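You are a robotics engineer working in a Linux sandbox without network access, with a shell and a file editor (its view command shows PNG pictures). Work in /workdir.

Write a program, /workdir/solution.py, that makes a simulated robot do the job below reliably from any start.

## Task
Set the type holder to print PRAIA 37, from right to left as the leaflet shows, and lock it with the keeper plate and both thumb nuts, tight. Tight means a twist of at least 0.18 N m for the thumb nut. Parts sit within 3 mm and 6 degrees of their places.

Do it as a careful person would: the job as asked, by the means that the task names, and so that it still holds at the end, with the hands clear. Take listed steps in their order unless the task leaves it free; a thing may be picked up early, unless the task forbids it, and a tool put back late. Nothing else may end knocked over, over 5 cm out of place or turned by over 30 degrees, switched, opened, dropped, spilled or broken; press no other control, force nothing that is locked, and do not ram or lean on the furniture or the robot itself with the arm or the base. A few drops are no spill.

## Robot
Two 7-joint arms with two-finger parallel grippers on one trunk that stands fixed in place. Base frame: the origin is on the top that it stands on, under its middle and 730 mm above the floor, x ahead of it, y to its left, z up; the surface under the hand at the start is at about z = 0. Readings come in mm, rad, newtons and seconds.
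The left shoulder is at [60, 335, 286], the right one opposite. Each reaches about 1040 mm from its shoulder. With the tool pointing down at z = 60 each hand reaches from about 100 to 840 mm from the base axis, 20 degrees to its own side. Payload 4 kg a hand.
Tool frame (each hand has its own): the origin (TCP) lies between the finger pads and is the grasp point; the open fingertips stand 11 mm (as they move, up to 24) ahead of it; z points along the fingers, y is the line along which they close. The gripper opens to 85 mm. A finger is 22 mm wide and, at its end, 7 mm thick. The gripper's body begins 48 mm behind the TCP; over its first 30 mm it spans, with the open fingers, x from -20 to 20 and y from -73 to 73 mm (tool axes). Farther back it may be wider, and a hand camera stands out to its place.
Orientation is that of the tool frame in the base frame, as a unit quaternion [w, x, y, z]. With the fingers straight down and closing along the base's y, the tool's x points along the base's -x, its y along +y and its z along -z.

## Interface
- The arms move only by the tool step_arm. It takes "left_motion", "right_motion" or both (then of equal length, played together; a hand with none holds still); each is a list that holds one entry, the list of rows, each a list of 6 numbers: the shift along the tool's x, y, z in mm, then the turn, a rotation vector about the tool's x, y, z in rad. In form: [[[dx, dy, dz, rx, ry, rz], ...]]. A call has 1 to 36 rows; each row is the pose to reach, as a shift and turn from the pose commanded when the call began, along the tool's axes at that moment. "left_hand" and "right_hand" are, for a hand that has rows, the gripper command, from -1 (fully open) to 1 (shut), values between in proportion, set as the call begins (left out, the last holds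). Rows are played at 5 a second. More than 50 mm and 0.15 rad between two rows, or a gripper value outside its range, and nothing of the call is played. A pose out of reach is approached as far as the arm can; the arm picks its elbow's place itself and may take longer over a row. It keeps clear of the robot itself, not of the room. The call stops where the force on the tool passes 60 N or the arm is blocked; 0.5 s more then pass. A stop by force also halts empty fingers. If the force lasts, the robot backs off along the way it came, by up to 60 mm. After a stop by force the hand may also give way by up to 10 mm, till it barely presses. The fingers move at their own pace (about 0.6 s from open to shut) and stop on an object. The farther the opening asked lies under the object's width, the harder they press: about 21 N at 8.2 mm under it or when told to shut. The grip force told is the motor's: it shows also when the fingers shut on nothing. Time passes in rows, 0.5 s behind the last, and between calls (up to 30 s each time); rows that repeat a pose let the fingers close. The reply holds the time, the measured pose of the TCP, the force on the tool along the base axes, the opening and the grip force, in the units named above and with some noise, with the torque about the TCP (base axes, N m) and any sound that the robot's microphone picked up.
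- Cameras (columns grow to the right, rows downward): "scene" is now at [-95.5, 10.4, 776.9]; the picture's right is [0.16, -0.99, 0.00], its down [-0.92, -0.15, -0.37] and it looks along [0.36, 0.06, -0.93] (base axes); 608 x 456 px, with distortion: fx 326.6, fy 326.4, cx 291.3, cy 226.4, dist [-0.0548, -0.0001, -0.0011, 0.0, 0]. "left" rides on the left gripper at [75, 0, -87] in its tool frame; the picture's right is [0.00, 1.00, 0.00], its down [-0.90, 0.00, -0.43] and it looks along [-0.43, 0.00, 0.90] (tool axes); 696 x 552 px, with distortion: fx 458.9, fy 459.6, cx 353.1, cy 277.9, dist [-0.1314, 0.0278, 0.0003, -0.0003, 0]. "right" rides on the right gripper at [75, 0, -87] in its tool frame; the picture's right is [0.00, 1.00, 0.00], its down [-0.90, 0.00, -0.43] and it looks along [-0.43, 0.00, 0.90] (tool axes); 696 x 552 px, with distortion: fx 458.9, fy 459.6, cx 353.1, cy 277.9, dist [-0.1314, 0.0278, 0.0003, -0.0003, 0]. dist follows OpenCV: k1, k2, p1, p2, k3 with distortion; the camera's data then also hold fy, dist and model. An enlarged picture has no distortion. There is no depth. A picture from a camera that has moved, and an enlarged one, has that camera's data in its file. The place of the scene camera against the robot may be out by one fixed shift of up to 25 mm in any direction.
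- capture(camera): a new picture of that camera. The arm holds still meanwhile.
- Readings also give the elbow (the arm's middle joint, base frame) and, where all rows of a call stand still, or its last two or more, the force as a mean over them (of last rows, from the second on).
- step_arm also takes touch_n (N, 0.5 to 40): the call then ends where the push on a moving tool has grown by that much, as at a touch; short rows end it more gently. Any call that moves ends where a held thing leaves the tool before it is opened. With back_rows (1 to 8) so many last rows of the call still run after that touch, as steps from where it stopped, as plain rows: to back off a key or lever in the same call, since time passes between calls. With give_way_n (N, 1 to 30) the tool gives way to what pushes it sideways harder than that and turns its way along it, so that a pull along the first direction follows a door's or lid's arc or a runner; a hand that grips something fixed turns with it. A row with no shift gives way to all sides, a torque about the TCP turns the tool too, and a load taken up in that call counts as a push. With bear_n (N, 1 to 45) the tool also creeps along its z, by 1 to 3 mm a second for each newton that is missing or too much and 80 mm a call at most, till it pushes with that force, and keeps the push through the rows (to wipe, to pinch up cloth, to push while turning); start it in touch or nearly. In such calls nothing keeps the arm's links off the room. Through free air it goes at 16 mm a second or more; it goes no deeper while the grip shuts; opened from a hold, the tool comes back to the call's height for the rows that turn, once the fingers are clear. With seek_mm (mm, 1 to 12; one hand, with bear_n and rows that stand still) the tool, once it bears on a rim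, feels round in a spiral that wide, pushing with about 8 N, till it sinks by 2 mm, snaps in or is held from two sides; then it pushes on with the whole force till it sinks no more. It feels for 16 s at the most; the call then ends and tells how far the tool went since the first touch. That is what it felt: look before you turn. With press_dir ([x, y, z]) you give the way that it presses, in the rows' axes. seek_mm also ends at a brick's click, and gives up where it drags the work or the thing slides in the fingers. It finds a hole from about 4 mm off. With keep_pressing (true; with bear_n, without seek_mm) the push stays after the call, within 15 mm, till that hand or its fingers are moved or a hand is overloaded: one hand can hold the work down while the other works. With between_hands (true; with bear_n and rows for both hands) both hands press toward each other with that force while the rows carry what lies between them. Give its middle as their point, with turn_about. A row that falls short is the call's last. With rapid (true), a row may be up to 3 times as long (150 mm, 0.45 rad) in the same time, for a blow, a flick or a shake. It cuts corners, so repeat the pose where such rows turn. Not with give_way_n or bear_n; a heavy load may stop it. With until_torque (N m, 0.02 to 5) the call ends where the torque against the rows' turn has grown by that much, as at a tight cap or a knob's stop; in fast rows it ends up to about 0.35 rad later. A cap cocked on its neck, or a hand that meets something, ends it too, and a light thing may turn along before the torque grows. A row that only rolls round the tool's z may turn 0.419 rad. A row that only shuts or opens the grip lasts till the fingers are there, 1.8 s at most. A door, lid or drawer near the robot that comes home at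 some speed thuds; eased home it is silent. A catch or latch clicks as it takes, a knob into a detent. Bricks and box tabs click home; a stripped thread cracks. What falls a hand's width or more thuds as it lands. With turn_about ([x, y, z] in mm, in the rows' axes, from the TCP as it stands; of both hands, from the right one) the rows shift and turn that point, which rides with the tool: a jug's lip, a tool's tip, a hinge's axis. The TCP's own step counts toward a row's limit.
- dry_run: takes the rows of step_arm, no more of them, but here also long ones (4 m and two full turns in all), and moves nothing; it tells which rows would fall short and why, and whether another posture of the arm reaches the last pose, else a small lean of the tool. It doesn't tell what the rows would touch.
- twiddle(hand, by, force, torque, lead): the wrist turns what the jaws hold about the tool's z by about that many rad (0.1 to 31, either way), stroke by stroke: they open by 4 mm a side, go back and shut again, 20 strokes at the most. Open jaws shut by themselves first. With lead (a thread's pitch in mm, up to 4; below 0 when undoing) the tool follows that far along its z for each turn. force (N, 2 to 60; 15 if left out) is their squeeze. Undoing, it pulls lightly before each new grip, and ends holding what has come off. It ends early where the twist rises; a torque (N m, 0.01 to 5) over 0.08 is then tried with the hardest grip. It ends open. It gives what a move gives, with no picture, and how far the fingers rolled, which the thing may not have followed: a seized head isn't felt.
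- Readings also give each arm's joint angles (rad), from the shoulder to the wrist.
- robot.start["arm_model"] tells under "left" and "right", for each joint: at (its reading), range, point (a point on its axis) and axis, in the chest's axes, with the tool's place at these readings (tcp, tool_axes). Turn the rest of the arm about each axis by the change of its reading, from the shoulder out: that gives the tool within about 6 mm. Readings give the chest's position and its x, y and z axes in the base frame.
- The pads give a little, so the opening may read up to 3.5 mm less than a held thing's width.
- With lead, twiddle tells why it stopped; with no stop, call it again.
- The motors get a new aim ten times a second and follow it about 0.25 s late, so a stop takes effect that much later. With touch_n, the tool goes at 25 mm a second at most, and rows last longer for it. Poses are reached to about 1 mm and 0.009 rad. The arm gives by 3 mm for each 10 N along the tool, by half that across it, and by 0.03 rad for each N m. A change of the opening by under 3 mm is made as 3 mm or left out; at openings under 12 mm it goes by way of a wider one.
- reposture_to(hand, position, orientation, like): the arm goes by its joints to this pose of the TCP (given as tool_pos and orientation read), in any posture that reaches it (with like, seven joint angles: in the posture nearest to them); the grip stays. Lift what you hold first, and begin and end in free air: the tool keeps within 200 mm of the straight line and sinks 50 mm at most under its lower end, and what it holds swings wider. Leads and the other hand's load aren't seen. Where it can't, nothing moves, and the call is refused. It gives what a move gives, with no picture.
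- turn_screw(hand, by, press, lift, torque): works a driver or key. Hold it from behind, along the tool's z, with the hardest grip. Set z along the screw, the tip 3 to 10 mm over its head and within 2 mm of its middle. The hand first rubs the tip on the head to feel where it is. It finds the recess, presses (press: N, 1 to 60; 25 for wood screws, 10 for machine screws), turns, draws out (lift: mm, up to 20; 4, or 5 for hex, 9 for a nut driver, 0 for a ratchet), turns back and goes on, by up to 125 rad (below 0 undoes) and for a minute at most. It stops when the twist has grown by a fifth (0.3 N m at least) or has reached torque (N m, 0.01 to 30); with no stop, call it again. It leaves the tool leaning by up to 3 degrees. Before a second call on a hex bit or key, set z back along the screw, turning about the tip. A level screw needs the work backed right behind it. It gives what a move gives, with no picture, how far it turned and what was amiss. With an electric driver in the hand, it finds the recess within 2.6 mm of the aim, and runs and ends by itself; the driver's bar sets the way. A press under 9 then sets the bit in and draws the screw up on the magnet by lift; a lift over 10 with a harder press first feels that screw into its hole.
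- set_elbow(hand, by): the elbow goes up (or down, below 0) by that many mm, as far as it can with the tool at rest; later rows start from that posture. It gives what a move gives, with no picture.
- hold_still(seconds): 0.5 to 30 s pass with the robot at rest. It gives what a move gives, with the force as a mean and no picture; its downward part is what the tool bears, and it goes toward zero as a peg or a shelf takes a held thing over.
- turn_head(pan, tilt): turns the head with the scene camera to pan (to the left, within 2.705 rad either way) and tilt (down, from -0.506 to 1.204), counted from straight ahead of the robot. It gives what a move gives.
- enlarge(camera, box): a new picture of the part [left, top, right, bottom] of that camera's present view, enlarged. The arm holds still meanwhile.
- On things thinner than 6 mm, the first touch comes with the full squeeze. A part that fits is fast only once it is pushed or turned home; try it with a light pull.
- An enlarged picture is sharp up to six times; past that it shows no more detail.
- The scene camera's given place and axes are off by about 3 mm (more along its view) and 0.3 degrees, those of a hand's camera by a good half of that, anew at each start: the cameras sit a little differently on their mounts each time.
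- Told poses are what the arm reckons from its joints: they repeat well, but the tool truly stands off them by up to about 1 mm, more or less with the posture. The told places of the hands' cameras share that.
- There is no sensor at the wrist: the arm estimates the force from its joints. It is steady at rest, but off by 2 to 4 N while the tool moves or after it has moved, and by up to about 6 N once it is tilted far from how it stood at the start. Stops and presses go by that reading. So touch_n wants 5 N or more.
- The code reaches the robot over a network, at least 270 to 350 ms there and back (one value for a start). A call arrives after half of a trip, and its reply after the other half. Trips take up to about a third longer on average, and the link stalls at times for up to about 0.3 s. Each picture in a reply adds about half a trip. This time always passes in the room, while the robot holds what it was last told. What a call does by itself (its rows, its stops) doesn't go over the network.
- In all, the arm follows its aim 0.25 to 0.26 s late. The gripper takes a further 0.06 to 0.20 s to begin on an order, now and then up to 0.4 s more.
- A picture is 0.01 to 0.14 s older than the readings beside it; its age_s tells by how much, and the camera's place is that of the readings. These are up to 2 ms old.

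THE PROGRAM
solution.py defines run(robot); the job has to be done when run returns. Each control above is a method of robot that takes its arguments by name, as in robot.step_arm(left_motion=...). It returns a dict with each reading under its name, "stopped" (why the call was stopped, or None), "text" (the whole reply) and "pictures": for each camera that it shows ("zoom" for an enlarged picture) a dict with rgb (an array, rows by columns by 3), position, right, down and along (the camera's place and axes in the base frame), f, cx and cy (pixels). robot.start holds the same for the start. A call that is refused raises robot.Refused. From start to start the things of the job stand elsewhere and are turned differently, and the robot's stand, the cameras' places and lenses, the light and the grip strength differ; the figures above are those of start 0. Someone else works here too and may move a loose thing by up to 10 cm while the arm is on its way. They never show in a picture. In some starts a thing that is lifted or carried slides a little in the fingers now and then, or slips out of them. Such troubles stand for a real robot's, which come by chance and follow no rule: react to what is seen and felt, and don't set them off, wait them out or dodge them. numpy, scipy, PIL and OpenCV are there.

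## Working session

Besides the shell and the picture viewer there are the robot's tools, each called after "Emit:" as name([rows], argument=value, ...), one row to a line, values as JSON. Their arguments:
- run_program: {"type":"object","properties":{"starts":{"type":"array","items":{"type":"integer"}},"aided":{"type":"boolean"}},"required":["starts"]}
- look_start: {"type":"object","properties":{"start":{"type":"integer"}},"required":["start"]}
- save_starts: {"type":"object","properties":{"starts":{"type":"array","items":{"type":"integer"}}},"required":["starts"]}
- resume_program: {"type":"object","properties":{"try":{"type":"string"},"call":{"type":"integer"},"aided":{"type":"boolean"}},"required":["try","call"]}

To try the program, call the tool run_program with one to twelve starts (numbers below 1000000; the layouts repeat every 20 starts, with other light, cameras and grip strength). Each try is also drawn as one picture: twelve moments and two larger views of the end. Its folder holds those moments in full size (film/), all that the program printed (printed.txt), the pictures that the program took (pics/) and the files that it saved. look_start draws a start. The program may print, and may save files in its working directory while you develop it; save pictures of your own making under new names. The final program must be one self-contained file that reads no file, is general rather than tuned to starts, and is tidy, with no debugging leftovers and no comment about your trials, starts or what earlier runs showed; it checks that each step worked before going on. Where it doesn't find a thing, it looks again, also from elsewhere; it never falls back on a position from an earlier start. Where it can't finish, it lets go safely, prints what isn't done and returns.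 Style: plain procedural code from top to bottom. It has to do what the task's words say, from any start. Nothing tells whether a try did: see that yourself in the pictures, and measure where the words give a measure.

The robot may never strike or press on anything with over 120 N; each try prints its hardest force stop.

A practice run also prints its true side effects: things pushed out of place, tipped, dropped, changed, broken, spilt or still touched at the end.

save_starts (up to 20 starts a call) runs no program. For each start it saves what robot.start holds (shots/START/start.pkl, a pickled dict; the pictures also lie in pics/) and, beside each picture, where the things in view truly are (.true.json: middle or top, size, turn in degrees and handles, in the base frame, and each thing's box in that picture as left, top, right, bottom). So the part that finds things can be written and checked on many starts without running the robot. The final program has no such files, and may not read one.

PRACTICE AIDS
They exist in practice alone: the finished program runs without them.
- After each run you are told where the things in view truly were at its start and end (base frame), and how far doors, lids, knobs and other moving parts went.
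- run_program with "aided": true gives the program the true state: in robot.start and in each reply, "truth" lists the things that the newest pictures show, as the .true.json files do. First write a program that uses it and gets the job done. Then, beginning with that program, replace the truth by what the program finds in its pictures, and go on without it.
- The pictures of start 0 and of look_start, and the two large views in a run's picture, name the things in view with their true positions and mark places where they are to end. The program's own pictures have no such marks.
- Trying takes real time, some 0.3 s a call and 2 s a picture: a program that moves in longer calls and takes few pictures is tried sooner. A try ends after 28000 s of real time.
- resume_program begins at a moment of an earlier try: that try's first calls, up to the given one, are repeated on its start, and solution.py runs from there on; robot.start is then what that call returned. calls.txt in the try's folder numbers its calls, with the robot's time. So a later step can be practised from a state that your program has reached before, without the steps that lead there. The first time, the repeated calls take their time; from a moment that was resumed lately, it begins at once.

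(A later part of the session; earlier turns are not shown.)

Emit:
run_program(starts=[1,2,3,4,5,6,7,8])

```text
start 1: the program ran to its end; ended at 811 s after 267 calls; force stops 0; side effects: none; picture: runs/014_start1/film.png
truly, at the start (base frame, mm): type holder middle [420.0, 12.0, 23.0], turned -89.0 degrees; letter p slug middle [294.0, 46.0, 12.0], turned -93.0 degrees; letter r slug middle [472.0, -250.0, 12.0], turned 130.0 degrees; letter a slug middle [441.0, 209.0, 12.0], turned 102.0 degrees; letter i slug middle [196.0, 52.0, 12.0], turned 13.0 degrees; letter a slug middle [266.0, 308.0, 12.0], turned -41.0 degrees; figure three slug middle [286.0, 210.0, 12.0], turned 154.0 degrees; figure seven slug middle [206.0, -260.0, 12.0], turned 154.0 degrees; keeper plate middle [271.0, -98.0, 4.0], turned -80.0 degrees; thumb nut middle [455.0, -147.0, 8.0], turned -13.0 degrees; thumb nut middle [355.0, -148.0, 8.0], turned 170.0 degrees; heel leaflet middle [629.0, -248.0, 133.0], turned -90.0 degrees; heel tip middle [360.0, -417.0, 135.0], turned -90.0 degrees; heel lift middle [360.0, -417.0, 126.0], turned -90.0 degrees; heel trim middle [360.0, -417.0, 118.0], turned -90.0 degrees; cracked heel block middle [360.0, -418.0, 101.0], turned -90.0 degrees
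truly, at the end (base frame, mm): type holder middle [420.0, 12.0, 23.0], turned -89.0 degrees; letter p slug middle [376.0, -42.0, 26.0], turned -89.0 degrees; letter r slug middle [375.0, -26.0, 26.0], turned -89.0 degrees; letter a slug middle [375.0, 22.0, 26.0], turned -88.0 degrees; letter i slug middle [375.0, 6.0, 26.0], turned -89.0 degrees; letter a slug middle [375.0, -9.0, 26.0], turned -89.0 degrees; figure three slug middle [374.0, 49.0, 26.0], turned -88.0 degrees; figure seven slug middle [374.0, 64.0, 26.0], turned -89.0 degrees; keeper plate middle [375.0, 11.0, 26.0], turned -89.0 degrees; thumb nut middle [373.0, 95.0, 38.0], turned -5.0 degrees; thumb nut middle [376.0, -73.0, 38.0], turned 146.0 degrees; lasted sandal middle [360.0, -508.0, 74.0], turned -90.0 degrees; scrap tray middle [320.0, -745.0, 15.0], turned -90.0 degrees; heel tip middle [360.0, -417.0, 135.0], turned -90.0 degrees; heel lift middle [360.0, -417.0, 126.0], turned -90.0 degrees; heel trim middle [360.0, -417.0, 118.0], turned -90.0 degrees
o 35.6 g 0.1 j7 0.71  
      > t598.5 l n5 [0.16] at [453.2, -127.8, 82.2] err [0.3, -0.4, -0.3] F [0.2, 0.1, 1.1] o 35.6 g 0.1 j7 0.459  
      > t601.5 l n6 [0.16] at [454.5, -146.8, 48.1] err [-0.4, 0.2, 0.2] F [0.5, 0.4, 1.3] o 35.6 g 0.1 j7 0.445  
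      > t603.3 l n5 [8] at [454.9, -147.2, 34.5] err [-0.0, -0.2, 0.1] F [0.1, -1.4, 1.7] o 35.6 g 0.1 j7 0.435  
      > t604.9 l n2 [1.0] at [454.9, -147.2, 34.5] err [-0.0, -0.1, 0.0] F [0.0, -1.6, 1.9] o 26.4 g 40.4 j7 0.435  
      > t606.7 l n4 [] at [455.0, -146.9, 64.8] err [0.1, 0.2, 0.3] F [0.0, -0.1, -1.0] o 26.4 g 40.2 j7 0.442  
      > t610.9 l n16 [] at [357.8, 114.6, 94.9] err [-0.1, 0.0, 0.3] F [1.0, 0.0, 1.7] o 26.4 g 40.0 j7 0.143  
      > t612.7 l n3 [] at [373.7, 94.5, 88.9] err [0.7, -0.1, 0.5] F [0.9, -0.1, 1.1] o 26.4 g 39.9 j7 0.134  
      > t615.5 l n4 [8] at [372.9, 94.7, 83.1] err [-0.3, -0.1, 0.2] F [0.1, 0.2, 0.3] o 26.4 g 39.9 j7 0.131  
      > t618.5 l n11 [7] at [372.9, 94.9, 70.5] err [-0.3, 0.1, 0.6] F [0.7, 0.7, 1.5] o 26.4 g 39.8 j7 0.113 STOP stopped in row 11 (left hand): the force on the tool changed by as much as was asked; the commanded pose now lies on the row's line, as far along as the tool got {'stopped in row 11 (left hand)': "the force on the tool changed by as much as was asked; the commanded pose now lies on the row's line, as far along as the tool got"}
      > t680.2 l n1 [15, 0.28] at [372.7, 94.9, 68.6] err [0.0, 0.0, 0.0] F [0.7, -0.4, 0.9] o 40.8 g 0.1 j7 1.925  {'fingers rolled': 14.992, 'strokes': 6}
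      > t682.3 l n1 [] at [372.8, 94.9, 67.3] err [-0.1, 0.2, -0.7] F [1.0, -0.6, 0.0] o 40.8 g 0.1 j7 1.934  
      > t742.1 l n1 [15, 0.28] at [372.6, 94.4, 66.4] err [0.0, 0.0, 0.0] F [0.7, 0.5, 1.2] o 40.8 g 0.0 j7 2.801  {'fingers rolled': 13.614, 'strokes': 5}
      > t744.3 l n1 [] at [372.9, 94.4, 66.4] err [0.0, -0.3, 0.3] F [0.6, 0.7, 1.4] o 40.8 g 0.1 j7 2.813  
      > t799.0 l n1 [np.float64(13.62), 0.28] at [372.5, 94.8, 64.3] err [0.0, 0.0, 0.0] F [-0.5, 0.3, 2.0] o 40.4 g 0.0 j7 1.984 STOP the twist at the wrist rose to the torque asked for {'fingers rolled': 8.866, 'strokes': 5}
      > t801.5 l n2 [0.16] at [372.4, 94.7, 64.3] err [-0.1, -0.1, 0.0] F [-0.6, 0.2, 2.1] o 35.6 g 0.1 j7 1.984  
      > t803.5 l n6 [] at [391.7, 89.4, 112.4] err [-0.2, 0.3, 0.2] F [-0.1, 0.4, 1.3] o 35.6 g 0.1 j7 2.107  
      > t811.1 l n34 [] at [81.0, 638.9, 260.8] err [-0.9, -0.3, 0.8] F [0.5, 0.3, 1.3] o 35.6 g 0.1 j7 0.52  
set 10 picks 12 stops []

start 2: the program ran to its end; ended at 380 s after 216 calls; force stops 0; side effects: none; picture: runs/014_start2/film.png
truly, at the start (base frame, mm): type holder middle [323.0, -2.0, 23.0], turned 5.0 degrees; letter p slug middle [299.0, 171.0, 12.0], turned 94.0 degrees; letter r slug middle [321.0, -136.0, 12.0], turned 106.0 degrees; letter a slug middle [207.0, 128.0, 12.0], turned 91.0 degrees; letter i slug middle [248.0, -220.0, 12.0], turned 165.0 degrees; letter a slug middle [262.0, 135.0, 12.0], turned 85.0 degrees; figure three slug middle [359.0, 244.0, 12.0], turned 73.0 degrees; figure seven slug middle [385.0, -167.0, 12.0], turned 149.0 degrees; keeper plate middle [126.0, -166.0, 4.0], turned 93.0 degrees; thumb nut middle [304.0, -190.0, 8.0], turned -5.0 degrees; thumb nut middle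 [438.0, -288.0, 8.0], turned -83.0 degrees; heel tip middle [310.0, -467.0, 135.0], turned -90.0 degrees; heel lift middle [310.0, -468.0, 126.0], turned -90.0 degrees; heel trim middle [310.0, -468.0, 118.0], turned -90.0 degrees; cracked heel block middle [310.0, -468.0, 101.0], turned -90.0 degrees; foil die leaflet middle [554.0, 170.0, 133.0], turned -89.0 degrees
truly, at the end (base frame, mm): type holder middle [323.0, -2.0, 23.0], turned 5.0 degrees; letter p slug middle [380.0, -43.0, 26.0], turned 5.0 degrees; letter r slug middle [365.0, -44.0, 26.0], turned 5.0 degrees; letter a slug middle [317.0, -48.0, 26.0], turned 5.0 degrees; letter i slug middle [332.0, -47.0, 26.0], turned 5.0 degrees; letter a slug middle [347.0, -46.0, 26.0], turned 5.0 degrees; figure three slug middle [290.0, -51.0, 26.0], turned 5.0 degrees; figure seven slug middle [274.0, -52.0, 26.0], turned 5.0 degrees; keeper plate middle [327.0, -48.0, 26.0], turned -175.0 degrees; thumb nut middle [304.0, -190.0, 8.0], turned -5.0 degrees; thumb nut middle [438.0, -288.0, 8.0], turned -83.0 degrees; lasted sandal middle [310.0, -558.0, 74.0], turned -90.0 degrees; heel tip middle [310.0, -467.0, 135.0], turned -90.0 degrees; heel lift middle [310.0, -468.0, 126.0], turned -90.0 degrees; heel trim middle [310.0, -468.0, 118.0], turned -90.0 degrees; cracked heel block middle [310.0, -468.0, 101.0], turned -90.0 degrees
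0.1, 0.7, 0.8] o 20.1 g 30.0 j7 1.972  
      > t307.8 r n4 [] at [389.7, -169.4, 65.7] err [-0.5, -0.3, 0.1] F [0.5, -1.0, -0.6] o 20.1 g 29.5 j7 1.983  
      > t313.4 r n23 [] at [351.1, -45.1, 91.7] err [-0.6, 0.1, -0.2] F [-0.7, 0.4, 0.9] o 20.1 g 29.5 j7 -0.305  
      > t316.2 r n7 [] at [265.6, -52.8, 81.4] err [-0.2, 0.2, -0.3] F [0.4, 0.3, -1.1] o 20.1 g 29.8 j7 -0.429  
      > t319.6 r n7 [8] at [268.2, -52.9, 59.2] err [0.0, -0.3, -0.3] F [-0.8, -0.8, 0.4] o 20.1 g 29.8 j7 -0.384  
      > t322.2 r n9 [7] at [268.1, -52.8, 49.8] err [-0.1, -0.2, 0.0] F [-1.4, -0.2, 1.3] o 20.1 g 29.6 j7 -0.368  
      > t323.7 r n2 [0.32] at [268.2, -52.6, 49.8] err [0.0, 0.0, 0.0] F [-1.4, -0.4, 1.9] o 29.3 g 0.0 j7 -0.368  
      > t325.7 r n6 [] at [248.2, -54.0, 98.2] err [-0.0, 0.3, 0.5] F [0.9, 0.4, -0.6] o 29.3 g 0.0 j7 -0.51  
      > t331.7 r n19 [] at [79.2, -638.4, 261.2] err [-2.7, 0.8, 1.2] F [1.1, -0.7, -0.6] o 29.3 g 0.0 j7 0.663  
      > t338.8 l n29 [-1.0] at [124.3, -140.5, 108.8] err [-1.0, -0.4, -0.1] F [1.8, -0.5, -0.7] o 85.1 g 0.2 j7 -0.01  
      > t341.8 l n8 [-0.2] at [125.1, -165.1, 38.0] err [-0.8, 0.7, -0.5] F [-0.4, 0.8, -0.3] o 51.3 g 0.0 j7 -0.031  
      > t343.6 l n5 [8] at [126.2, -166.0, 23.6] err [0.3, -0.2, -0.4] F [0.3, 0.0, 0.3] o 51.3 g 0.1 j7 -0.033  
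      > t345.7 l n2 [1.0] at [126.0, -166.0, 23.9] err [-0.0, -0.1, 0.1] F [0.1, -0.4, 0.2] o 42.2 g 30.5 j7 -0.033  
      > t347.3 l n4 [] at [126.1, -166.4, 54.1] err [0.1, -0.5, 0.3] F [1.4, -0.7, -1.8] o 42.2 g 30.0 j7 -0.028  
      > t351.0 l n14 [] at [362.8, -94.2, 87.3] err [0.7, 0.4, -0.5] F [-0.2, -0.1, -1.6] o 42.2 g 29.4 j7 -0.829  
      > t353.3 l n5 [] at [327.4, -48.4, 77.4] err [-0.0, -0.5, -0.2] F [1.7, 0.0, -1.7] o 42.2 g 30.2 j7 -0.817  
      > t355.5 l n4 [8] at [327.6, -47.5, 72.0] err [0.3, 0.1, -0.4] F [-0.2, 0.0, 0.2] o 42.2 g 29.3 j7 -0.806  
      > t360.3 l n20 [7] at [327.4, -48.0, 46.1] err [0.1, -0.4, 0.2] F [0.2, 0.2, 1.5] o 42.2 g 29.3 j7 -0.801  
      > t361.9 l n2 [-0.2] at [327.4, -47.9, 46.0] err [0.1, -0.3, 0.1] F [0.8, -0.2, 0.6] o 51.3 g 0.0 j7 -0.801  
      > t364.5 l n9 [] at [302.7, -51.3, 131.1] err [0.2, -0.9, 0.2] F [0.9, 1.0, -1.6] o 51.3 g 0.1 j7 -0.901  
      > t366.9 l n5 [] at [302.4, -51.1, 170.9] err [-0.2, -0.3, -0.1] F [1.2, 1.0, -1.2] o 51.3 g 0.1 j7 -0.913  
      > t373.1 l n23 [] at [79.7, 638.5, 260.4] err [-2.2, -0.7, 0.4] F [0.5, -0.1, -0.2] o 51.3 g 0.0 j7 0.599  
Not done: plate
set 7 picks 9 stops []

start 3: the program ran to its end; ended at 414 s after 245 calls; force stops 0; side effects: none; picture: runs/014_start3/film.png
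truly, at the start (base frame, mm): type holder middle [422.0, 17.0, 23.0], turned -99.0 degrees; letter p slug middle [223.0, 184.0, 12.0], turned 96.0 degrees; letter r slug middle [242.0, -315.0, 12.0], turned 58.0 degrees; letter a slug middle [127.0, 101.0, 12.0], turned 36.0 degrees; letter i slug middle [278.0, -137.0, 12.0], turned -162.0 degrees; letter a slug middle [195.0, -70.0, 12.0], turned 174.0 degrees; figure three slug middle [226.0, -147.0, 12.0], turned -128.0 degrees; figure seven slug middle [255.0, -229.0, 12.0], turned -169.0 degrees; keeper plate middle [275.0, -3.0, 4.0], turned -90.0 degrees; thumb nut middle [391.0, -229.0, 8.0], turned 90.0 degrees; thumb nut middle [457.0, -232.0, 8.0], turned -94.0 degrees; heel tip middle [360.0, -418.0, 135.0], turned -90.0 degrees; heel lift middle [360.0, -418.0, 126.0], turned -90.0 degrees; heel trim middle [360.0, -418.0, 118.0], turned -90.0 degrees; cracked heel block middle [360.0, -418.0, 101.0], turned -90.0 degrees; lasted sandal middle [360.0, -508.0, 74.0], turned -90.0 degrees
truly, at the end (base frame, mm): type holder middle [422.0, 17.0, 23.0], turned -99.0 degrees; letter p slug middle [369.0, -29.0, 26.0], turned -99.0 degrees; letter r slug middle [371.0, -13.0, 26.0], turned -99.0 degrees; letter a slug middle [127.0, 101.0, 12.0], turned 36.0 degrees; letter i slug middle [233.0, 0.0, 6.0], turned 22.0 degrees; letter a slug middle [374.0, 4.0, 26.0], turned -99.0 degrees; figure three slug middle [226.0, -147.0, 12.0], turned -128.0 degrees; figure seven slug middle [255.0, -229.0, 12.0], turned -169.0 degrees; keeper plate middle [275.0, -3.0, 4.0], turned -90.0 degrees; thumb nut middle [391.0, -229.0, 8.0], turned 90.0 degrees; thumb nut middle [457.0, -232.0, 8.0], turned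 -94.0 degrees; lasted sandal middle [360.0, -508.0, 74.0], turned -90.0 degrees; scrap tray middle [320.0, -745.0, 15.0], turned -90.0 degrees; heel tip middle [360.0, -418.0, 135.0], turned -90.0 degrees; heel lift middle [360.0, -418.0, 126.0], turned -90.0 degrees; heel trim middle [360.0, -418.0, 118.0], turned -90.0 degrees
 5 (right hand): the force on the tool changed by as much as was asked; the commanded pose now lies on the row's line, as far along as the tool got {'stopped in row 5 (right hand)': "the force on the tool changed by as much as was asked; the commanded pose now lies on the row's line, as far along as the tool got"}
      > t371.7 r n5 [] at [375.7, 13.5, 95.4] err [-0.1, -0.2, -0.1] F [0.0, 2.0, -0.7] o 20.0 g 36.3 j7 0.169  
      > t375.0 r n12 [] at [152.9, -66.6, 75.3] err [-0.8, -0.2, -0.1] F [0.9, 1.3, -0.1] o 20.0 g 35.5 j7 -1.154  
      > t378.2 r n6 [] at [153.4, -66.3, 42.9] err [-0.3, 0.1, -0.5] F [0.4, 1.0, -1.1] o 20.0 g 35.8 j7 -1.192  
      > t380.9 r n7 [7] at [153.5, -66.3, 35.7] err [-0.2, 0.1, 1.5] F [0.5, 1.5, 0.0] o 20.0 g 35.6 j7 -1.199 STOP stopped in row 7 (right hand): the force on the tool changed by as much as was asked; the commanded pose now lies on the row's line, as far along as the tool got {'stopped in row 7 (right hand)': "the force on the tool changed by as much as was asked; the commanded pose now lies on the row's line, as far along as the tool got"}
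      > t382.3 r n2 [0.32] at [153.6, -66.2, 35.6] err [0.1, 0.1, -0.1] F [0.6, 1.8, -0.5] o 28.8 g 0.1 j7 -1.199  
      > t384.6 r n6 [] at [133.7, -73.1, 83.8] err [-0.5, -0.4, 0.2] F [0.0, 1.1, -2.8] o 28.8 g 0.1 j7 -1.19  
      > t386.1 r n1 [0.32] at [135.1, -72.1, 83.6] err [0.1, 0.2, 0.3] F [0.1, 0.3, -2.2] o 28.8 g 0.0 j7 -1.161  
      > t389.2 r n5 [0.32] at [153.7, -66.2, 57.6] err [-0.0, -0.1, -0.7] F [1.5, -1.5, -1.2] o 28.8 g 0.1 j7 -1.145  
      > t391.5 r n7 [8] at [154.5, -66.0, 35.3] err [0.8, 0.1, -0.3] F [2.9, 0.6, -0.4] o 28.8 g 0.2 j7 -1.166  
      > t392.9 r n2 [1.0] at [154.6, -65.8, 35.6] err [0.5, 0.2, 0.1] F [2.9, 1.0, -0.1] o 20.0 g 36.2 j7 -1.166  
      > t394.7 r n4 [] at [153.9, -66.5, 66.1] err [-0.2, -0.5, 0.6] F [1.0, 0.1, -3.1] o 20.0 g 35.7 j7 -1.131  
      > t397.0 r n12 [] at [293.2, 23.5, 82.9] err [-87.7, -24.6, -8.4] F [1.4, 1.4, -3.5] o 0.0 g 29.2 j7 -0.304 STOP stopped in row 8 (right hand): the held thing left the tool; the commanded pose is now the measured one {'stopped in row 8 (right hand)': 'the held thing left the tool; the commanded pose is now the measured one'}
      > t398.8 r n5 [] at [293.7, 23.6, 122.8] err [0.5, 0.1, -0.1] F [1.4, 1.1, 0.0] o 0.0 g 28.5 j7 -0.26  
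      > t404.8 r n22 [] at [82.1, -639.1, 260.2] err [0.2, 0.1, 0.2] F [0.9, 1.0, -1.7] o 0.0 g 28.2 j7 0.539  
Not done: I
set 3 picks 12 stops []

start 4: the program ran to its end; ended at 734 s after 424 calls; force stops 0; side effects: none; picture: runs/014_start4/film.png
truly, at the start (base frame, mm): type holder middle [341.0, 41.0, 23.0], turned -90.0 degrees; letter p slug middle [201.0, 153.0, 12.0], turned 22.0 degrees; letter r slug middle [392.0, -119.0, 12.0], turned 154.0 degrees; letter a slug middle [139.0, 103.0, 12.0], turned -12.0 degrees; letter i slug middle [189.0, -155.0, 12.0], turned 75.0 degrees; letter a slug middle [186.0, 282.0, 12.0], turned 148.0 degrees; figure three slug middle [274.0, 181.0, 12.0], turned 164.0 degrees; figure seven slug middle [237.0, -189.0, 12.0], turned 137.0 degrees; keeper plate middle [217.0, 21.0, 4.0], turned -88.0 degrees; thumb nut middle [304.0, -102.0, 8.0], turned 143.0 degrees; thumb nut middle [359.0, -196.0, 8.0], turned 137.0 degrees; heel leaflet middle [579.0, -198.0, 133.0], turned -90.0 degrees; heel tip middle [310.0, -367.0, 135.0], turned -90.0 degrees; heel lift middle [310.0, -368.0, 126.0], turned -90.0 degrees; heel trim middle [310.0, -368.0, 118.0], turned -90.0 degrees; cracked heel block middle [310.0, -368.0, 101.0], turned -90.0 degrees
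truly, at the end (base frame, mm): type holder middle [341.0, 41.0, 23.0], turned -90.0 degrees; letter p slug middle [296.0, -12.0, 26.0], turned -90.0 degrees; letter r slug middle [296.0, 4.0, 26.0], turned -90.0 degrees; letter a slug middle [296.0, 23.0, 26.0], turned -90.0 degrees; letter i slug middle [176.0, -113.0, 12.0], turned 74.0 degrees; letter a slug middle [186.0, 282.0, 12.0], turned 148.0 degrees; figure three slug middle [274.0, 181.0, 12.0], turned 164.0 degrees; figure seven slug middle [237.0, -189.0, 12.0], turned 137.0 degrees; keeper plate middle [217.0, 21.0, 4.0], turned -88.0 degrees; thumb nut middle [304.0, -102.0, 8.0], turned 143.0 degrees; thumb nut middle [359.0, -196.0, 8.0], turned 137.0 degrees; scrap tray middle [270.0, -695.0, 15.0], turned -90.0 degrees; lasted sandal middle [310.0, -458.0, 74.0], turned -90.0 degrees; heel tip middle [310.0, -367.0, 135.0], turned -90.0 degrees; heeling cradle middle [310.0, -455.0, 48.0], turned -90.0 degrees; heel lift middle [310.0, -368.0, 126.0], turned -90.0 degrees
l got"}
      > t702.1 l n8 [] at [296.3, 32.8, 59.9] err [0.2, -0.2, 1.7] F [0.0, 3.8, 5.2] o 19.9 g 20.5 j7 0.323  
      > t704.0 l n8 [7] at [296.0, 32.8, 60.2] err [-0.1, -0.2, 10.0] F [-0.2, 2.3, 2.7] o 19.9 g 20.6 j7 0.325 STOP stopped in row 5 (left hand): the force on the tool changed by as much as was asked; the commanded pose now lies on the row's line, as far along as the tool got {'stopped in row 5 (left hand)': "the force on the tool changed by as much as was asked; the commanded pose now lies on the row's line, as far along as the tool got"}
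      > t706.9 l n10 [] at [296.1, 32.8, 59.8] err [0.0, -0.2, 1.6] F [-0.3, 2.0, 5.1] o 19.9 g 20.9 j7 0.311  
      > t708.6 l n8 [7] at [295.8, 32.9, 60.1] err [-0.3, -0.1, 9.9] F [0.6, 3.0, 1.9] o 19.9 g 20.9 j7 0.311 STOP stopped in row 4 (left hand): the force on the tool changed by as much as was asked; the commanded pose now lies on the row's line, as far along as the tool got {'stopped in row 4 (left hand)': "the force on the tool changed by as much as was asked; the commanded pose now lies on the row's line, as far along as the tool got"}
      > t712.1 l n13 [] at [296.2, 32.9, 59.8] err [0.1, -0.1, 1.7] F [-0.9, 1.7, 6.1] o 19.9 g 21.4 j7 0.325  
      > t713.9 l n8 [7] at [295.9, 33.2, 60.0] err [-0.2, 0.2, 9.8] F [1.4, 2.8, 2.4] o 19.9 g 21.3 j7 0.323 STOP stopped in row 5 (left hand): the force on the tool changed by as much as was asked; the commanded pose now lies on the row's line, as far along as the tool got {'stopped in row 5 (left hand)': "the force on the tool changed by as much as was asked; the commanded pose now lies on the row's line, as far along as the tool got"}
      > t715.7 l n5 [] at [296.8, 33.1, 95.1] err [0.9, -0.1, 0.1] F [0.2, 3.4, -2.1] o 19.9 g 21.0 j7 0.365  
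      > t718.8 l n11 [] at [174.3, -117.4, 74.1] err [0.0, 0.2, -1.5] F [0.4, 1.5, -0.8] o 19.9 g 20.6 j7 0.171  
      > t721.9 l n6 [] at [174.9, -117.1, 42.9] err [0.7, 0.5, -0.7] F [-0.1, 2.5, -1.2] o 19.9 g 20.2 j7 0.145  
      > t724.2 l n7 [7] at [174.4, -118.2, 36.1] err [0.2, -0.6, 1.7] F [-0.5, 2.5, 2.3] o 19.9 g 21.0 j7 0.138  
      > t726.0 l n2 [0.32] at [174.4, -117.7, 34.6] err [0.2, -0.1, 0.2] F [-1.0, 2.2, -0.4] o 29.3 g 0.0 j7 0.136  
      > t728.1 l n6 [] at [180.1, -98.4, 83.1] err [0.6, -0.5, 0.8] F [0.8, 1.6, 0.4] o 29.3 g 0.0 j7 0.19  
Not done: I
      > t733.9 l n25 [] at [81.3, 638.3, 262.1] err [-0.6, -0.9, 2.1] F [1.1, 4.2, -1.5] o 29.3 g 0.1 j7 0.552  
set 3 picks 16 stops []

start 5: the program ran to its end; ended at 736 s after 437 calls; force stops 0; side effects: none; picture: runs/014_start5/film.png
truly, at the start (base frame, mm): type holder middle [421.0, 97.0, 23.0], turned -90.0 degrees; letter p slug middle [252.0, 43.0, 12.0], turned -90.0 degrees; letter r slug middle [331.0, -56.0, 12.0], turned 85.0 degrees; letter a slug middle [324.0, 406.0, 12.0], turned -77.0 degrees; letter i slug middle [453.0, -81.0, 12.0], turned 56.0 degrees; letter a slug middle [174.0, 86.0, 12.0], turned 130.0 degrees; figure three slug middle [277.0, -6.0, 12.0], turned 17.0 degrees; figure seven slug middle [222.0, 6.0, 12.0], turned -90.0 degrees; keeper plate middle [200.0, 235.0, 4.0], turned 72.0 degrees; thumb nut middle [386.0, -54.0, 8.0], turned -176.0 degrees; thumb nut middle [313.0, -140.0, 8.0], turned -121.0 degrees; heel tip middle [360.0, -318.0, 135.0], turned -90.0 degrees; heel lift middle [360.0, -318.0, 126.0], turned -90.0 degrees; heel trim middle [360.0, -318.0, 118.0], turned -90.0 degrees; foil die leaflet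 middle [621.0, 302.0, 133.0], turned -91.0 degrees; cracked heel block middle [360.0, -318.0, 101.0], turned -90.0 degrees
truly, at the end (base frame, mm): type holder middle [421.0, 97.0, 23.0], turned -90.0 degrees; letter p slug middle [375.0, 44.0, 26.0], turned -90.0 degrees; letter r slug middle [375.0, 59.0, 26.0], turned -90.0 degrees; letter a slug middle [375.0, 77.0, 26.0], turned -90.0 degrees; letter i slug middle [441.0, -160.0, 12.0], turned 56.0 degrees; letter a slug middle [174.0, 86.0, 12.0], turned 130.0 degrees; figure three slug middle [277.0, -6.0, 12.0], turned 17.0 degrees; figure seven slug middle [222.0, 6.0, 12.0], turned -90.0 degrees; keeper plate middle [200.0, 235.0, 4.0], turned 72.0 degrees; thumb nut middle [386.0, -54.0, 8.0], turned -176.0 degrees; thumb nut middle [313.0, -140.0, 8.0], turned -121.0 degrees; scrap tray middle [320.0, -645.0, 15.0], turned -90.0 degrees; lasted sandal middle [360.0, -408.0, 74.0], turned -90.0 degrees; heeling cradle middle [360.0, -405.0, 48.0], turned -90.0 degrees; heel tip middle [360.0, -318.0, 135.0], turned -90.0 degrees; heel lift middle [360.0, -318.0, 126.0], turned -90.0 degrees
tool got"}
      > t703.6 l n8 [] at [375.4, 87.1, 59.8] err [0.2, 0.1, 2.0] F [1.5, 5.1, 4.2] o 20.0 g 31.5 j7 0.33  
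      > t705.4 l n8 [7] at [375.2, 87.1, 59.9] err [0.0, 0.1, 10.0] F [1.1, 2.8, 0.3] o 20.0 g 32.0 j7 0.332 STOP stopped in row 5 (left hand): the force on the tool changed by as much as was asked; the commanded pose now lies on the row's line, as far along as the tool got {'stopped in row 5 (left hand)': "the force on the tool changed by as much as was asked; the commanded pose now lies on the row's line, as far along as the tool got"}
      > t708.1 l n10 [] at [375.4, 86.8, 59.8] err [0.2, -0.2, 1.9] F [0.5, 3.9, 4.7] o 20.0 g 32.3 j7 0.332  
      > t709.9 l n8 [7] at [375.3, 86.9, 60.0] err [0.1, -0.1, 10.1] F [1.0, 3.2, 0.9] o 20.0 g 31.7 j7 0.332 STOP stopped in row 4 (left hand): the force on the tool changed by as much as was asked; the commanded pose now lies on the row's line, as far along as the tool got {'stopped in row 4 (left hand)': "the force on the tool changed by as much as was asked; the commanded pose now lies on the row's line, as far along as the tool got"}
      > t713.3 l n13 [] at [375.4, 86.9, 59.7] err [0.2, -0.1, 1.7] F [0.5, 4.1, 4.8] o 20.0 g 32.0 j7 0.335  
      > t715.1 l n8 [7] at [375.3, 86.8, 59.9] err [0.1, -0.2, 10.0] F [0.7, 2.8, 0.3] o 20.0 g 32.0 j7 0.333 STOP stopped in row 5 (left hand): the force on the tool changed by as much as was asked; the commanded pose now lies on the row's line, as far along as the tool got {'stopped in row 5 (left hand)': "the force on the tool changed by as much as was asked; the commanded pose now lies on the row's line, as far along as the tool got"}
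      > t716.9 l n5 [] at [375.2, 86.4, 95.5] err [-0.1, -0.4, 0.6] F [2.0, 2.1, -3.3] o 20.0 g 32.1 j7 0.391  
      > t720.4 l n13 [] at [436.1, -165.6, 74.0] err [-0.3, 0.0, -1.5] F [0.7, 1.0, -3.7] o 20.0 g 31.9 j7 0.876  
      > t723.4 l n6 [] at [436.2, -165.4, 42.8] err [-0.2, 0.3, -0.8] F [1.3, 2.6, -2.3] o 20.0 g 32.1 j7 0.853  
      > t725.6 l n7 [7] at [437.0, -165.8, 35.9] err [0.6, -0.1, 1.5] F [1.2, 1.0, 2.0] o 20.0 g 31.4 j7 0.853  
      > t727.0 l n2 [0.32] at [437.1, -165.9, 34.7] err [0.7, -0.2, 0.3] F [1.1, 0.7, -0.4] o 28.8 g 0.0 j7 0.853  
      > t729.1 l n6 [] at [448.0, -148.8, 82.8] err [0.4, 0.3, 0.4] F [-0.2, 2.1, -0.4] o 28.8 g 0.0 j7 0.897  
Not done: I
      > t736.0 l n29 [] at [81.9, 638.3, 260.9] err [-0.0, -0.9, 0.9] F [1.1, 0.9, -3.6] o 28.8 g 0.1 j7 0.508  
set 3 picks 16 stops []

start 6: the program ran to its end; ended at 866 s after 306 calls; force stops 0; side effects: none; picture: runs/014_start6/film.png
truly, at the start (base frame, mm): type holder middle [371.0, 47.0, 23.0], turned -90.0 degrees; letter p slug middle [161.0, 233.0, 12.0], turned -45.0 degrees; letter r slug middle [245.0, 195.0, 12.0], turned 32.0 degrees; letter a slug middle [200.0, 12.0, 12.0], turned 157.0 degrees; letter i slug middle [56.0, -68.0, 12.0], turned -35.0 degrees; letter a slug middle [255.0, -16.0, 12.0], turned 122.0 degrees; figure three slug middle [179.0, 318.0, 12.0], turned 102.0 degrees; figure seven slug middle [233.0, -186.0, 12.0], turned -148.0 degrees; keeper plate middle [135.0, 109.0, 4.0], turned -165.0 degrees; thumb nut middle [349.0, -112.0, 8.0], turned -167.0 degrees; thumb nut middle [405.0, -159.0, 8.0], turned -29.0 degrees; foil die leaflet middle [574.0, 273.0, 133.0], turned -91.0 degrees; heel leaflet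 middle [579.0, -198.0, 133.0], turned -90.0 degrees; figure four slug middle [350.0, 215.0, 12.0], turned -90.0 degrees; letter l slug middle [290.0, -145.0, 12.0], turned -90.0 degrees; heel tip middle [310.0, -367.0, 135.0], turned -90.0 degrees
truly, at the end (base frame, mm): type holder middle [371.0, 47.0, 23.0], turned -90.0 degrees; letter p slug middle [325.0, -6.0, 26.0], turned -90.0 degrees; letter r slug middle [325.0, 9.0, 26.0], turned -90.0 degrees; letter a slug middle [325.0, 27.0, 26.0], turned -90.0 degrees; letter i slug middle [325.0, 42.0, 26.0], turned -90.0 degrees; letter a slug middle [325.0, 58.0, 26.0], turned -90.0 degrees; figure three slug middle [325.0, 84.0, 26.0], turned -90.0 degrees; figure seven slug middle [325.0, 100.0, 26.0], turned -90.0 degrees; keeper plate middle [326.0, 47.0, 26.0], turned -90.0 degrees; thumb nut middle [325.0, 131.0, 38.0], turned 180.0 degrees; thumb nut middle [325.0, -37.0, 38.0], turned -37.0 degrees; scrap tray middle [270.0, -695.0, 15.0], turned -90.0 degrees; lasted sandal middle [310.0, -458.0, 74.0], turned -90.0 degrees; heel tip middle [310.0, -367.0, 135.0], turned -90.0 degrees; heeling cradle middle [310.0, -455.0, 48.0], turned -90.0 degrees; heel lift middle [310.0, -368.0, 126.0], turned -90.0 degrees
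  > t654.4 r n19 [0.16] at [346.7, -132.0, 82.1] err [-0.4, 0.2, -0.4] F [2.8, 1.1, -0.4] o 35.6 g 0.1 j7 0.6  
      > t657.6 r n6 [0.16] at [349.6, -112.3, 47.7] err [-0.0, -0.1, -0.3] F [0.4, 2.3, 0.2] o 35.6 g 0.0 j7 0.527  
      > t659.4 r n5 [8] at [349.6, -112.1, 33.9] err [-0.0, 0.1, -0.6] F [1.1, 1.8, 0.6] o 35.6 g 0.1 j7 0.513  
      > t660.9 r n2 [1.0] at [349.8, -112.0, 34.3] err [0.2, 0.1, 0.1] F [1.3, 1.9, 0.9] o 26.5 g 36.1 j7 0.513  
      > t662.5 r n4 [] at [349.4, -112.1, 64.5] err [-0.2, 0.0, 0.3] F [1.1, 1.4, -1.3] o 26.5 g 35.7 j7 0.543  
      > t666.1 r n13 [] at [325.0, 105.9, 94.8] err [-0.6, -0.2, 0.4] F [1.0, 1.2, -1.2] o 26.5 g 36.0 j7 0.323  
      > t668.2 r n3 [] at [324.7, 131.4, 89.5] err [-0.6, 0.2, 0.6] F [0.5, 2.0, 0.2] o 26.5 g 35.7 j7 0.304  
      > t671.3 r n4 [8] at [325.2, 131.4, 83.8] err [-0.1, -0.0, 0.4] F [1.3, 1.8, 0.1] o 26.5 g 36.0 j7 0.304  
      > t674.5 r n11 [7] at [325.1, 131.0, 70.2] err [-0.2, -0.4, -0.2] F [1.0, 2.9, -0.6] o 26.5 g 35.2 j7 0.293 STOP stopped in row 11 (right hand): the force on the tool changed by as much as was asked; the commanded pose now lies on the row's line, as far along as the tool got {'stopped in row 11 (right hand)': "the force on the tool changed by as much as was asked; the commanded pose now lies on the row's line, as far along as the tool got"}
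      > t737.6 r n1 [15, 0.28] at [325.2, 130.8, 68.8] err [0.0, 0.0, 0.0] F [1.4, -0.6, -0.1] o 40.8 g 0.0 j7 -1.676  {'fingers rolled': 14.992, 'strokes': 6}
      > t739.9 r n1 [] at [325.0, 130.8, 67.8] err [-0.4, -0.4, -0.3] F [1.2, -0.4, -0.5] o 40.8 g 0.0 j7 -1.676  
      > t800.2 r n1 [15, 0.28] at [325.5, 131.1, 65.5] err [0.0, 0.0, 0.0] F [0.7, 2.5, 0.9] o 40.8 g 0.1 j7 -3.012  {'fingers rolled': 14.137, 'strokes': 6}
      > t802.5 r n1 [] at [325.4, 131.1, 66.3] err [0.0, -0.1, 0.3] F [0.7, 2.4, 0.7] o 40.8 g 0.0 j7 -3.014  
      > t854.8 r n1 [np.float64(9.88), 0.28] at [325.8, 130.6, 66.1] err [0.0, 0.0, 0.0] F [-0.3, 2.4, -0.6] o 40.3 g 0.0 j7 -1.651 STOP the twist at the wrist rose to the torque asked for {'fingers rolled': 8.308, 'strokes': 5}
      > t857.5 r n2 [0.16] at [325.8, 130.6, 66.1] err [0.0, 0.0, 0.0] F [-0.5, 2.3, -0.5] o 35.6 g 0.0 j7 -1.651  
      > t859.5 r n6 [] at [311.7, 145.9, 114.9] err [-0.3, 0.7, 0.8] F [0.6, 0.9, -1.3] o 35.6 g 0.0 j7 -1.709  
      > t865.8 r n26 [] at [79.1, -638.5, 260.3] err [-2.8, 0.7, 0.3] F [-0.5, -0.4, -0.1] o 35.6 g 0.2 j7 0.574  
set 10 picks 18 stops []

start 7: the program ran to its end; ended at 816 s after 263 calls; force stops 0; side effects: none; picture: runs/014_start7/film.png
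truly, at the start (base frame, mm): type holder middle [301.0, -48.0, 23.0], turned -84.0 degrees; letter p slug middle [91.0, -70.0, 12.0], turned 142.0 degrees; letter r slug middle [278.0, -311.0, 12.0], turned 85.0 degrees; letter a slug middle [247.0, 216.0, 12.0], turned 69.0 degrees; letter i slug middle [152.0, -229.0, 12.0], turned 13.0 degrees; letter a slug middle [373.0, 127.0, 12.0], turned -6.0 degrees; figure three slug middle [156.0, 64.0, 12.0], turned 135.0 degrees; figure seven slug middle [110.0, 55.0, 12.0], turned 177.0 degrees; keeper plate middle [161.0, -83.0, 4.0], turned 83.0 degrees; thumb nut middle [294.0, -209.0, 8.0], turned -162.0 degrees; thumb nut middle [361.0, -266.0, 8.0], turned -133.0 degrees; heel tip middle [260.0, -467.0, 135.0], turned -90.0 degrees; heel lift middle [260.0, -467.0, 126.0], turned -90.0 degrees; heel trim middle [260.0, -467.0, 118.0], turned -90.0 degrees; cracked heel block middle [260.0, -468.0, 101.0], turned -90.0 degrees; lasted sandal middle [260.0, -558.0, 74.0], turned -90.0 degrees
truly, at the end (base frame, mm): type holder middle [301.0, -48.0, 23.0], turned -84.0 degrees; letter p slug middle [261.0, -106.0, 26.0], turned -84.0 degrees; letter r slug middle [259.0, -90.0, 26.0], turned -84.0 degrees; letter a slug middle [255.0, -42.0, 26.0], turned -84.0 degrees; letter i slug middle [256.0, -58.0, 26.0], turned -84.0 degrees; letter a slug middle [258.0, -73.0, 26.0], turned -84.0 degrees; figure three slug middle [252.0, -16.0, 26.0], turned -84.0 degrees; figure seven slug middle [250.0, -1.0, 26.0], turned -84.0 degrees; keeper plate middle [255.0, -53.0, 26.0], turned 96.0 degrees; thumb nut middle [264.0, -137.0, 38.0], turned -171.0 degrees; thumb nut middle [247.0, 31.0, 38.0], turned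 -134.0 degrees; lasted sandal middle [260.0, -558.0, 74.0], turned -90.0 degrees; heel tip middle [260.0, -467.0, 135.0], turned -90.0 degrees; heel lift middle [260.0, -467.0, 126.0], turned -90.0 degrees; heel trim middle [260.0, -467.0, 118.0], turned -90.0 degrees; cracked heel block middle [260.0, -468.0, 101.0], turned -90.0 degrees
 j7 0.463  
      > t602.7 l n6 [0.16] at [362.2, -266.5, 47.6] err [1.2, 0.1, -0.2] F [0.8, 0.3, -1.2] o 35.9 g 0.1 j7 0.454  
      > t604.5 l n5 [8] at [361.3, -266.9, 34.5] err [0.3, -0.3, 0.2] F [-0.1, 0.4, -1.6] o 35.9 g 0.1 j7 0.456  
      > t606.2 l n2 [1.0] at [361.2, -266.8, 34.3] err [0.1, -0.0, -0.1] F [-0.1, 0.4, -1.5] o 26.5 g 20.8 j7 0.456  
      > t607.9 l n4 [] at [361.2, -267.0, 65.2] err [0.1, -0.2, 0.8] F [1.0, 0.1, -1.5] o 26.5 g 20.1 j7 0.461  
      > t612.4 l n18 [] at [244.5, 54.6, 94.1] err [-0.8, -0.1, -0.4] F [-0.9, 0.4, -1.0] o 26.5 g 20.6 j7 0.251  
      > t614.5 l n3 [] at [247.6, 29.8, 87.2] err [0.0, -0.4, -0.9] F [-0.1, 0.8, -0.4] o 26.5 g 21.3 j7 0.215  
      > t617.5 l n4 [8] at [247.5, 30.5, 83.1] err [-0.2, 0.6, 0.6] F [-0.2, 0.3, -0.8] o 26.5 g 20.6 j7 0.209  
      > t620.5 l n11 [7] at [247.7, 30.0, 70.1] err [-0.0, 0.1, 0.6] F [-0.4, 1.0, 0.6] o 26.5 g 20.5 j7 0.204 STOP stopped in row 11 (left hand): the force on the tool changed by as much as was asked; the commanded pose now lies on the row's line, as far along as the tool got {'stopped in row 11 (left hand)': "the force on the tool changed by as much as was asked; the commanded pose now lies on the row's line, as far along as the tool got"}
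      > t682.2 l n1 [15, 0.28] at [247.1, 30.2, 68.8] err [0.0, 0.0, 0.0] F [0.1, 1.0, -0.4] o 41.3 g 0.0 j7 1.979  {'fingers rolled': 14.992, 'strokes': 6}
      > t684.5 l n1 [] at [247.4, 30.3, 67.7] err [-0.0, 0.2, -0.4] F [0.9, 1.4, -0.1] o 40.8 g 0.1 j7 1.974  
      > t755.0 l n1 [15, 0.28] at [247.6, 30.4, 65.8] err [0.0, 0.0, 0.0] F [0.3, 1.3, -0.6] o 41.3 g 0.0 j7 1.401  {'fingers rolled': 14.992, 'strokes': 6}
      > t757.4 l n1 [] at [247.6, 29.7, 65.4] err [0.2, -0.4, -0.2] F [0.1, -0.5, -0.1] o 41.3 g 0.1 j7 1.389  
      > t801.0 l n1 [np.float64(12.08), 0.28] at [247.8, 29.2, 64.7] err [0.0, 0.0, 0.0] F [-0.6, 0.4, -1.8] o 40.5 g 0.1 j7 2.279 STOP the twist at the wrist rose to the torque asked for {'fingers rolled': 7.837, 'strokes': 5}
      > t803.8 l n2 [0.16] at [247.8, 29.2, 64.7] err [0.0, 0.0, 0.0] F [-0.6, 0.2, -1.8] o 36.5 g 0.0 j7 2.279  
      > t805.8 l n6 [] at [255.7, 11.6, 113.3] err [-0.6, 0.1, 0.4] F [0.0, 0.9, -0.9] o 36.5 g 0.0 j7 2.403  
      > t810.9 l n20 [] at [389.8, 411.2, 186.8] err [-0.2, 0.4, 0.3] F [0.3, -0.4, -0.9] o 36.5 g 0.1 j7 1.607  
      > t815.7 l n20 [] at [82.0, 639.5, 261.1] err [0.1, 0.3, 1.1] F [1.3, 0.3, -0.9] o 36.5 g 0.1 j7 0.504  
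set 10 picks 12 stops []

start 8: the program ran to its end; ended at 302 s after 181 calls; force stops 0; side effects: none; picture: runs/014_start8/film.png
truly, at the start (base frame, mm): type holder middle [343.0, -55.0, 23.0], turned 91.0 degrees; letter p slug middle [177.0, 129.0, 12.0], turned -149.0 degrees; letter r slug middle [451.0, -162.0, 12.0], turned 168.0 degrees; letter a slug middle [142.0, -126.0, 12.0], turned -134.0 degrees; letter i slug middle [364.0, -321.0, 12.0], turned -156.0 degrees; letter a slug middle [249.0, 110.0, 12.0], turned -49.0 degrees; figure three slug middle [132.0, -73.0, 12.0], turned -34.0 degrees; figure seven slug middle [191.0, -315.0, 12.0], turned 174.0 degrees; keeper plate middle [209.0, -89.0, 4.0], turned -88.0 degrees; thumb nut middle [339.0, -217.0, 8.0], turned -68.0 degrees; thumb nut middle [417.0, -232.0, 8.0], turned -9.0 degrees; heel tip middle [310.0, -467.0, 135.0], turned -90.0 degrees; lasted sandal middle [310.0, -558.0, 74.0], turned -90.0 degrees; heel lift middle [310.0, -468.0, 126.0], turned -90.0 degrees; heel trim middle [310.0, -468.0, 118.0], turned -90.0 degrees; cracked heel block middle [310.0, -468.0, 101.0], turned -90.0 degrees
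truly, at the end (base frame, mm): type holder middle [343.0, -55.0, 23.0], turned 91.0 degrees; letter p slug middle [177.0, 129.0, 12.0], turned -149.0 degrees; letter r slug middle [451.0, -162.0, 12.0], turned 168.0 degrees; letter a slug middle [142.0, -126.0, 12.0], turned -134.0 degrees; letter i slug middle [364.0, -321.0, 12.0], turned -156.0 degrees; letter a slug middle [249.0, 110.0, 12.0], turned -49.0 degrees; figure three slug middle [132.0, -73.0, 12.0], turned -34.0 degrees; figure seven slug middle [191.0, -315.0, 12.0], turned 174.0 degrees; keeper plate middle [209.0, -89.0, 4.0], turned -88.0 degrees; thumb nut middle [339.0, -217.0, 8.0], turned -68.0 degrees; thumb nut middle [417.0, -232.0, 8.0], turned -9.0 degrees; lasted sandal middle [310.0, -558.0, 74.0], turned -90.0 degrees; heel tip middle [310.0, -467.0, 135.0], turned -90.0 degrees; heel lift middle [310.0, -468.0, 126.0], turned -90.0 degrees; heel trim middle [310.0, -468.0, 118.0], turned -90.0 degrees; cracked heel block middle [310.0, -468.0, 101.0], turned -90.0 degrees
1.0] o 85.2 g 0.1 j7 1.873  
      > t61.6 r n30 [] at [80.1, -638.7, 259.8] err [-1.8, 0.5, -0.2] F [2.8, 2.9, -1.2] o 85.2 g 0.1 j7 0.548  
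      > t77.7 r n30 [-1.0] at [435.4, -53.1, 168.9] err [0.0, -0.3, -1.1] F [1.4, -1.0, -1.8] o 85.2 g 0.0 j7 1.869  
      > t85.2 r n30 [] at [81.2, -638.4, 257.9] err [-0.7, 0.8, -2.1] F [1.9, 0.0, -1.1] o 85.2 g 0.2 j7 0.541  
      > t100.6 r n30 [-1.0] at [435.6, -52.9, 168.8] err [0.2, -0.1, -1.2] F [1.4, -0.3, -1.6] o 85.2 g 0.0 j7 1.864  
      > t108.1 r n30 [] at [82.3, -640.0, 259.1] err [0.4, -0.8, -0.9] F [2.7, 0.9, -1.2] o 85.2 g 0.1 j7 0.545  
      > t124.6 r n30 [-1.0] at [435.3, -52.5, 169.3] err [-0.1, 0.3, -0.7] F [1.5, -1.2, -1.1] o 85.2 g 0.2 j7 1.869  
      > t132.1 r n30 [] at [81.1, -639.7, 260.0] err [-0.8, -0.5, 0.0] F [1.4, 0.9, 0.4] o 85.2 g 0.1 j7 0.545  
      > t148.1 r n30 [-1.0] at [435.4, -53.6, 168.4] err [0.0, -0.8, -1.6] F [1.7, 0.0, -1.6] o 85.2 g 0.1 j7 1.868  
      > t155.7 r n30 [] at [80.6, -638.3, 258.8] err [-1.3, 0.9, -1.2] F [2.1, -0.7, -1.9] o 85.2 g 0.1 j7 0.538  
      > t172.3 r n30 [-1.0] at [435.0, -52.2, 169.1] err [-0.4, 0.6, -0.9] F [1.4, -1.1, -0.8] o 85.2 g 0.1 j7 1.862  
      > t179.9 r n30 [] at [82.1, -639.3, 260.5] err [0.2, -0.1, 0.5] F [2.9, 0.6, -1.2] o 85.2 g 0.1 j7 0.539  
      > t196.8 r n30 [-1.0] at [435.0, -52.5, 168.8] err [-0.4, 0.3, -1.2] F [1.5, 1.0, -0.1] o 85.2 g 0.0 j7 1.864  
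      > t204.3 r n30 [] at [80.5, -638.6, 260.4] err [-1.4, 0.6, 0.4] F [1.1, -2.0, -0.1] o 85.2 g 0.0 j7 0.534  
      > t220.7 r n30 [-1.0] at [435.7, -52.8, 169.7] err [0.3, -0.0, -0.3] F [0.2, 0.4, 1.5] o 85.2 g 0.1 j7 1.857  
      > t228.3 r n30 [] at [82.7, -640.0, 258.8] err [0.8, -0.8, -1.2] F [2.0, -0.3, -1.4] o 85.2 g 0.1 j7 0.543  
      > t244.9 r n30 [-1.0] at [434.5, -52.5, 168.5] err [-0.9, 0.3, -1.5] F [2.2, -0.1, 0.4] o 85.2 g 0.0 j7 1.866  
      > t252.5 r n30 [] at [80.7, -638.1, 259.2] err [-1.2, 1.1, -0.8] F [2.4, 0.3, 0.2] o 85.2 g 0.1 j7 0.543  
      > t269.5 r n30 [-1.0] at [434.6, -52.8, 168.7] err [-0.8, -0.0, -1.3] F [2.0, -0.5, -0.1] o 85.2 g 0.0 j7 1.866  
      > t277.1 r n30 [] at [79.9, -638.0, 258.4] err [-2.0, 1.2, -1.6] F [2.7, 0.1, -0.5] o 85.2 g 0.0 j7 0.543  
      > t294.1 r n30 [-1.0] at [434.8, -53.0, 169.2] err [-0.6, -0.2, -0.8] F [1.4, -0.1, 0.6] o 85.2 g 0.1 j7 1.859  
Not done: P
      > t301.6 r n30 [] at [81.6, -639.0, 259.5] err [-0.3, 0.2, -0.5] F [2.5, 0.0, -0.7] o 85.2 g 0.1 j7 0.536  
set 0 picks 0 stops []
```

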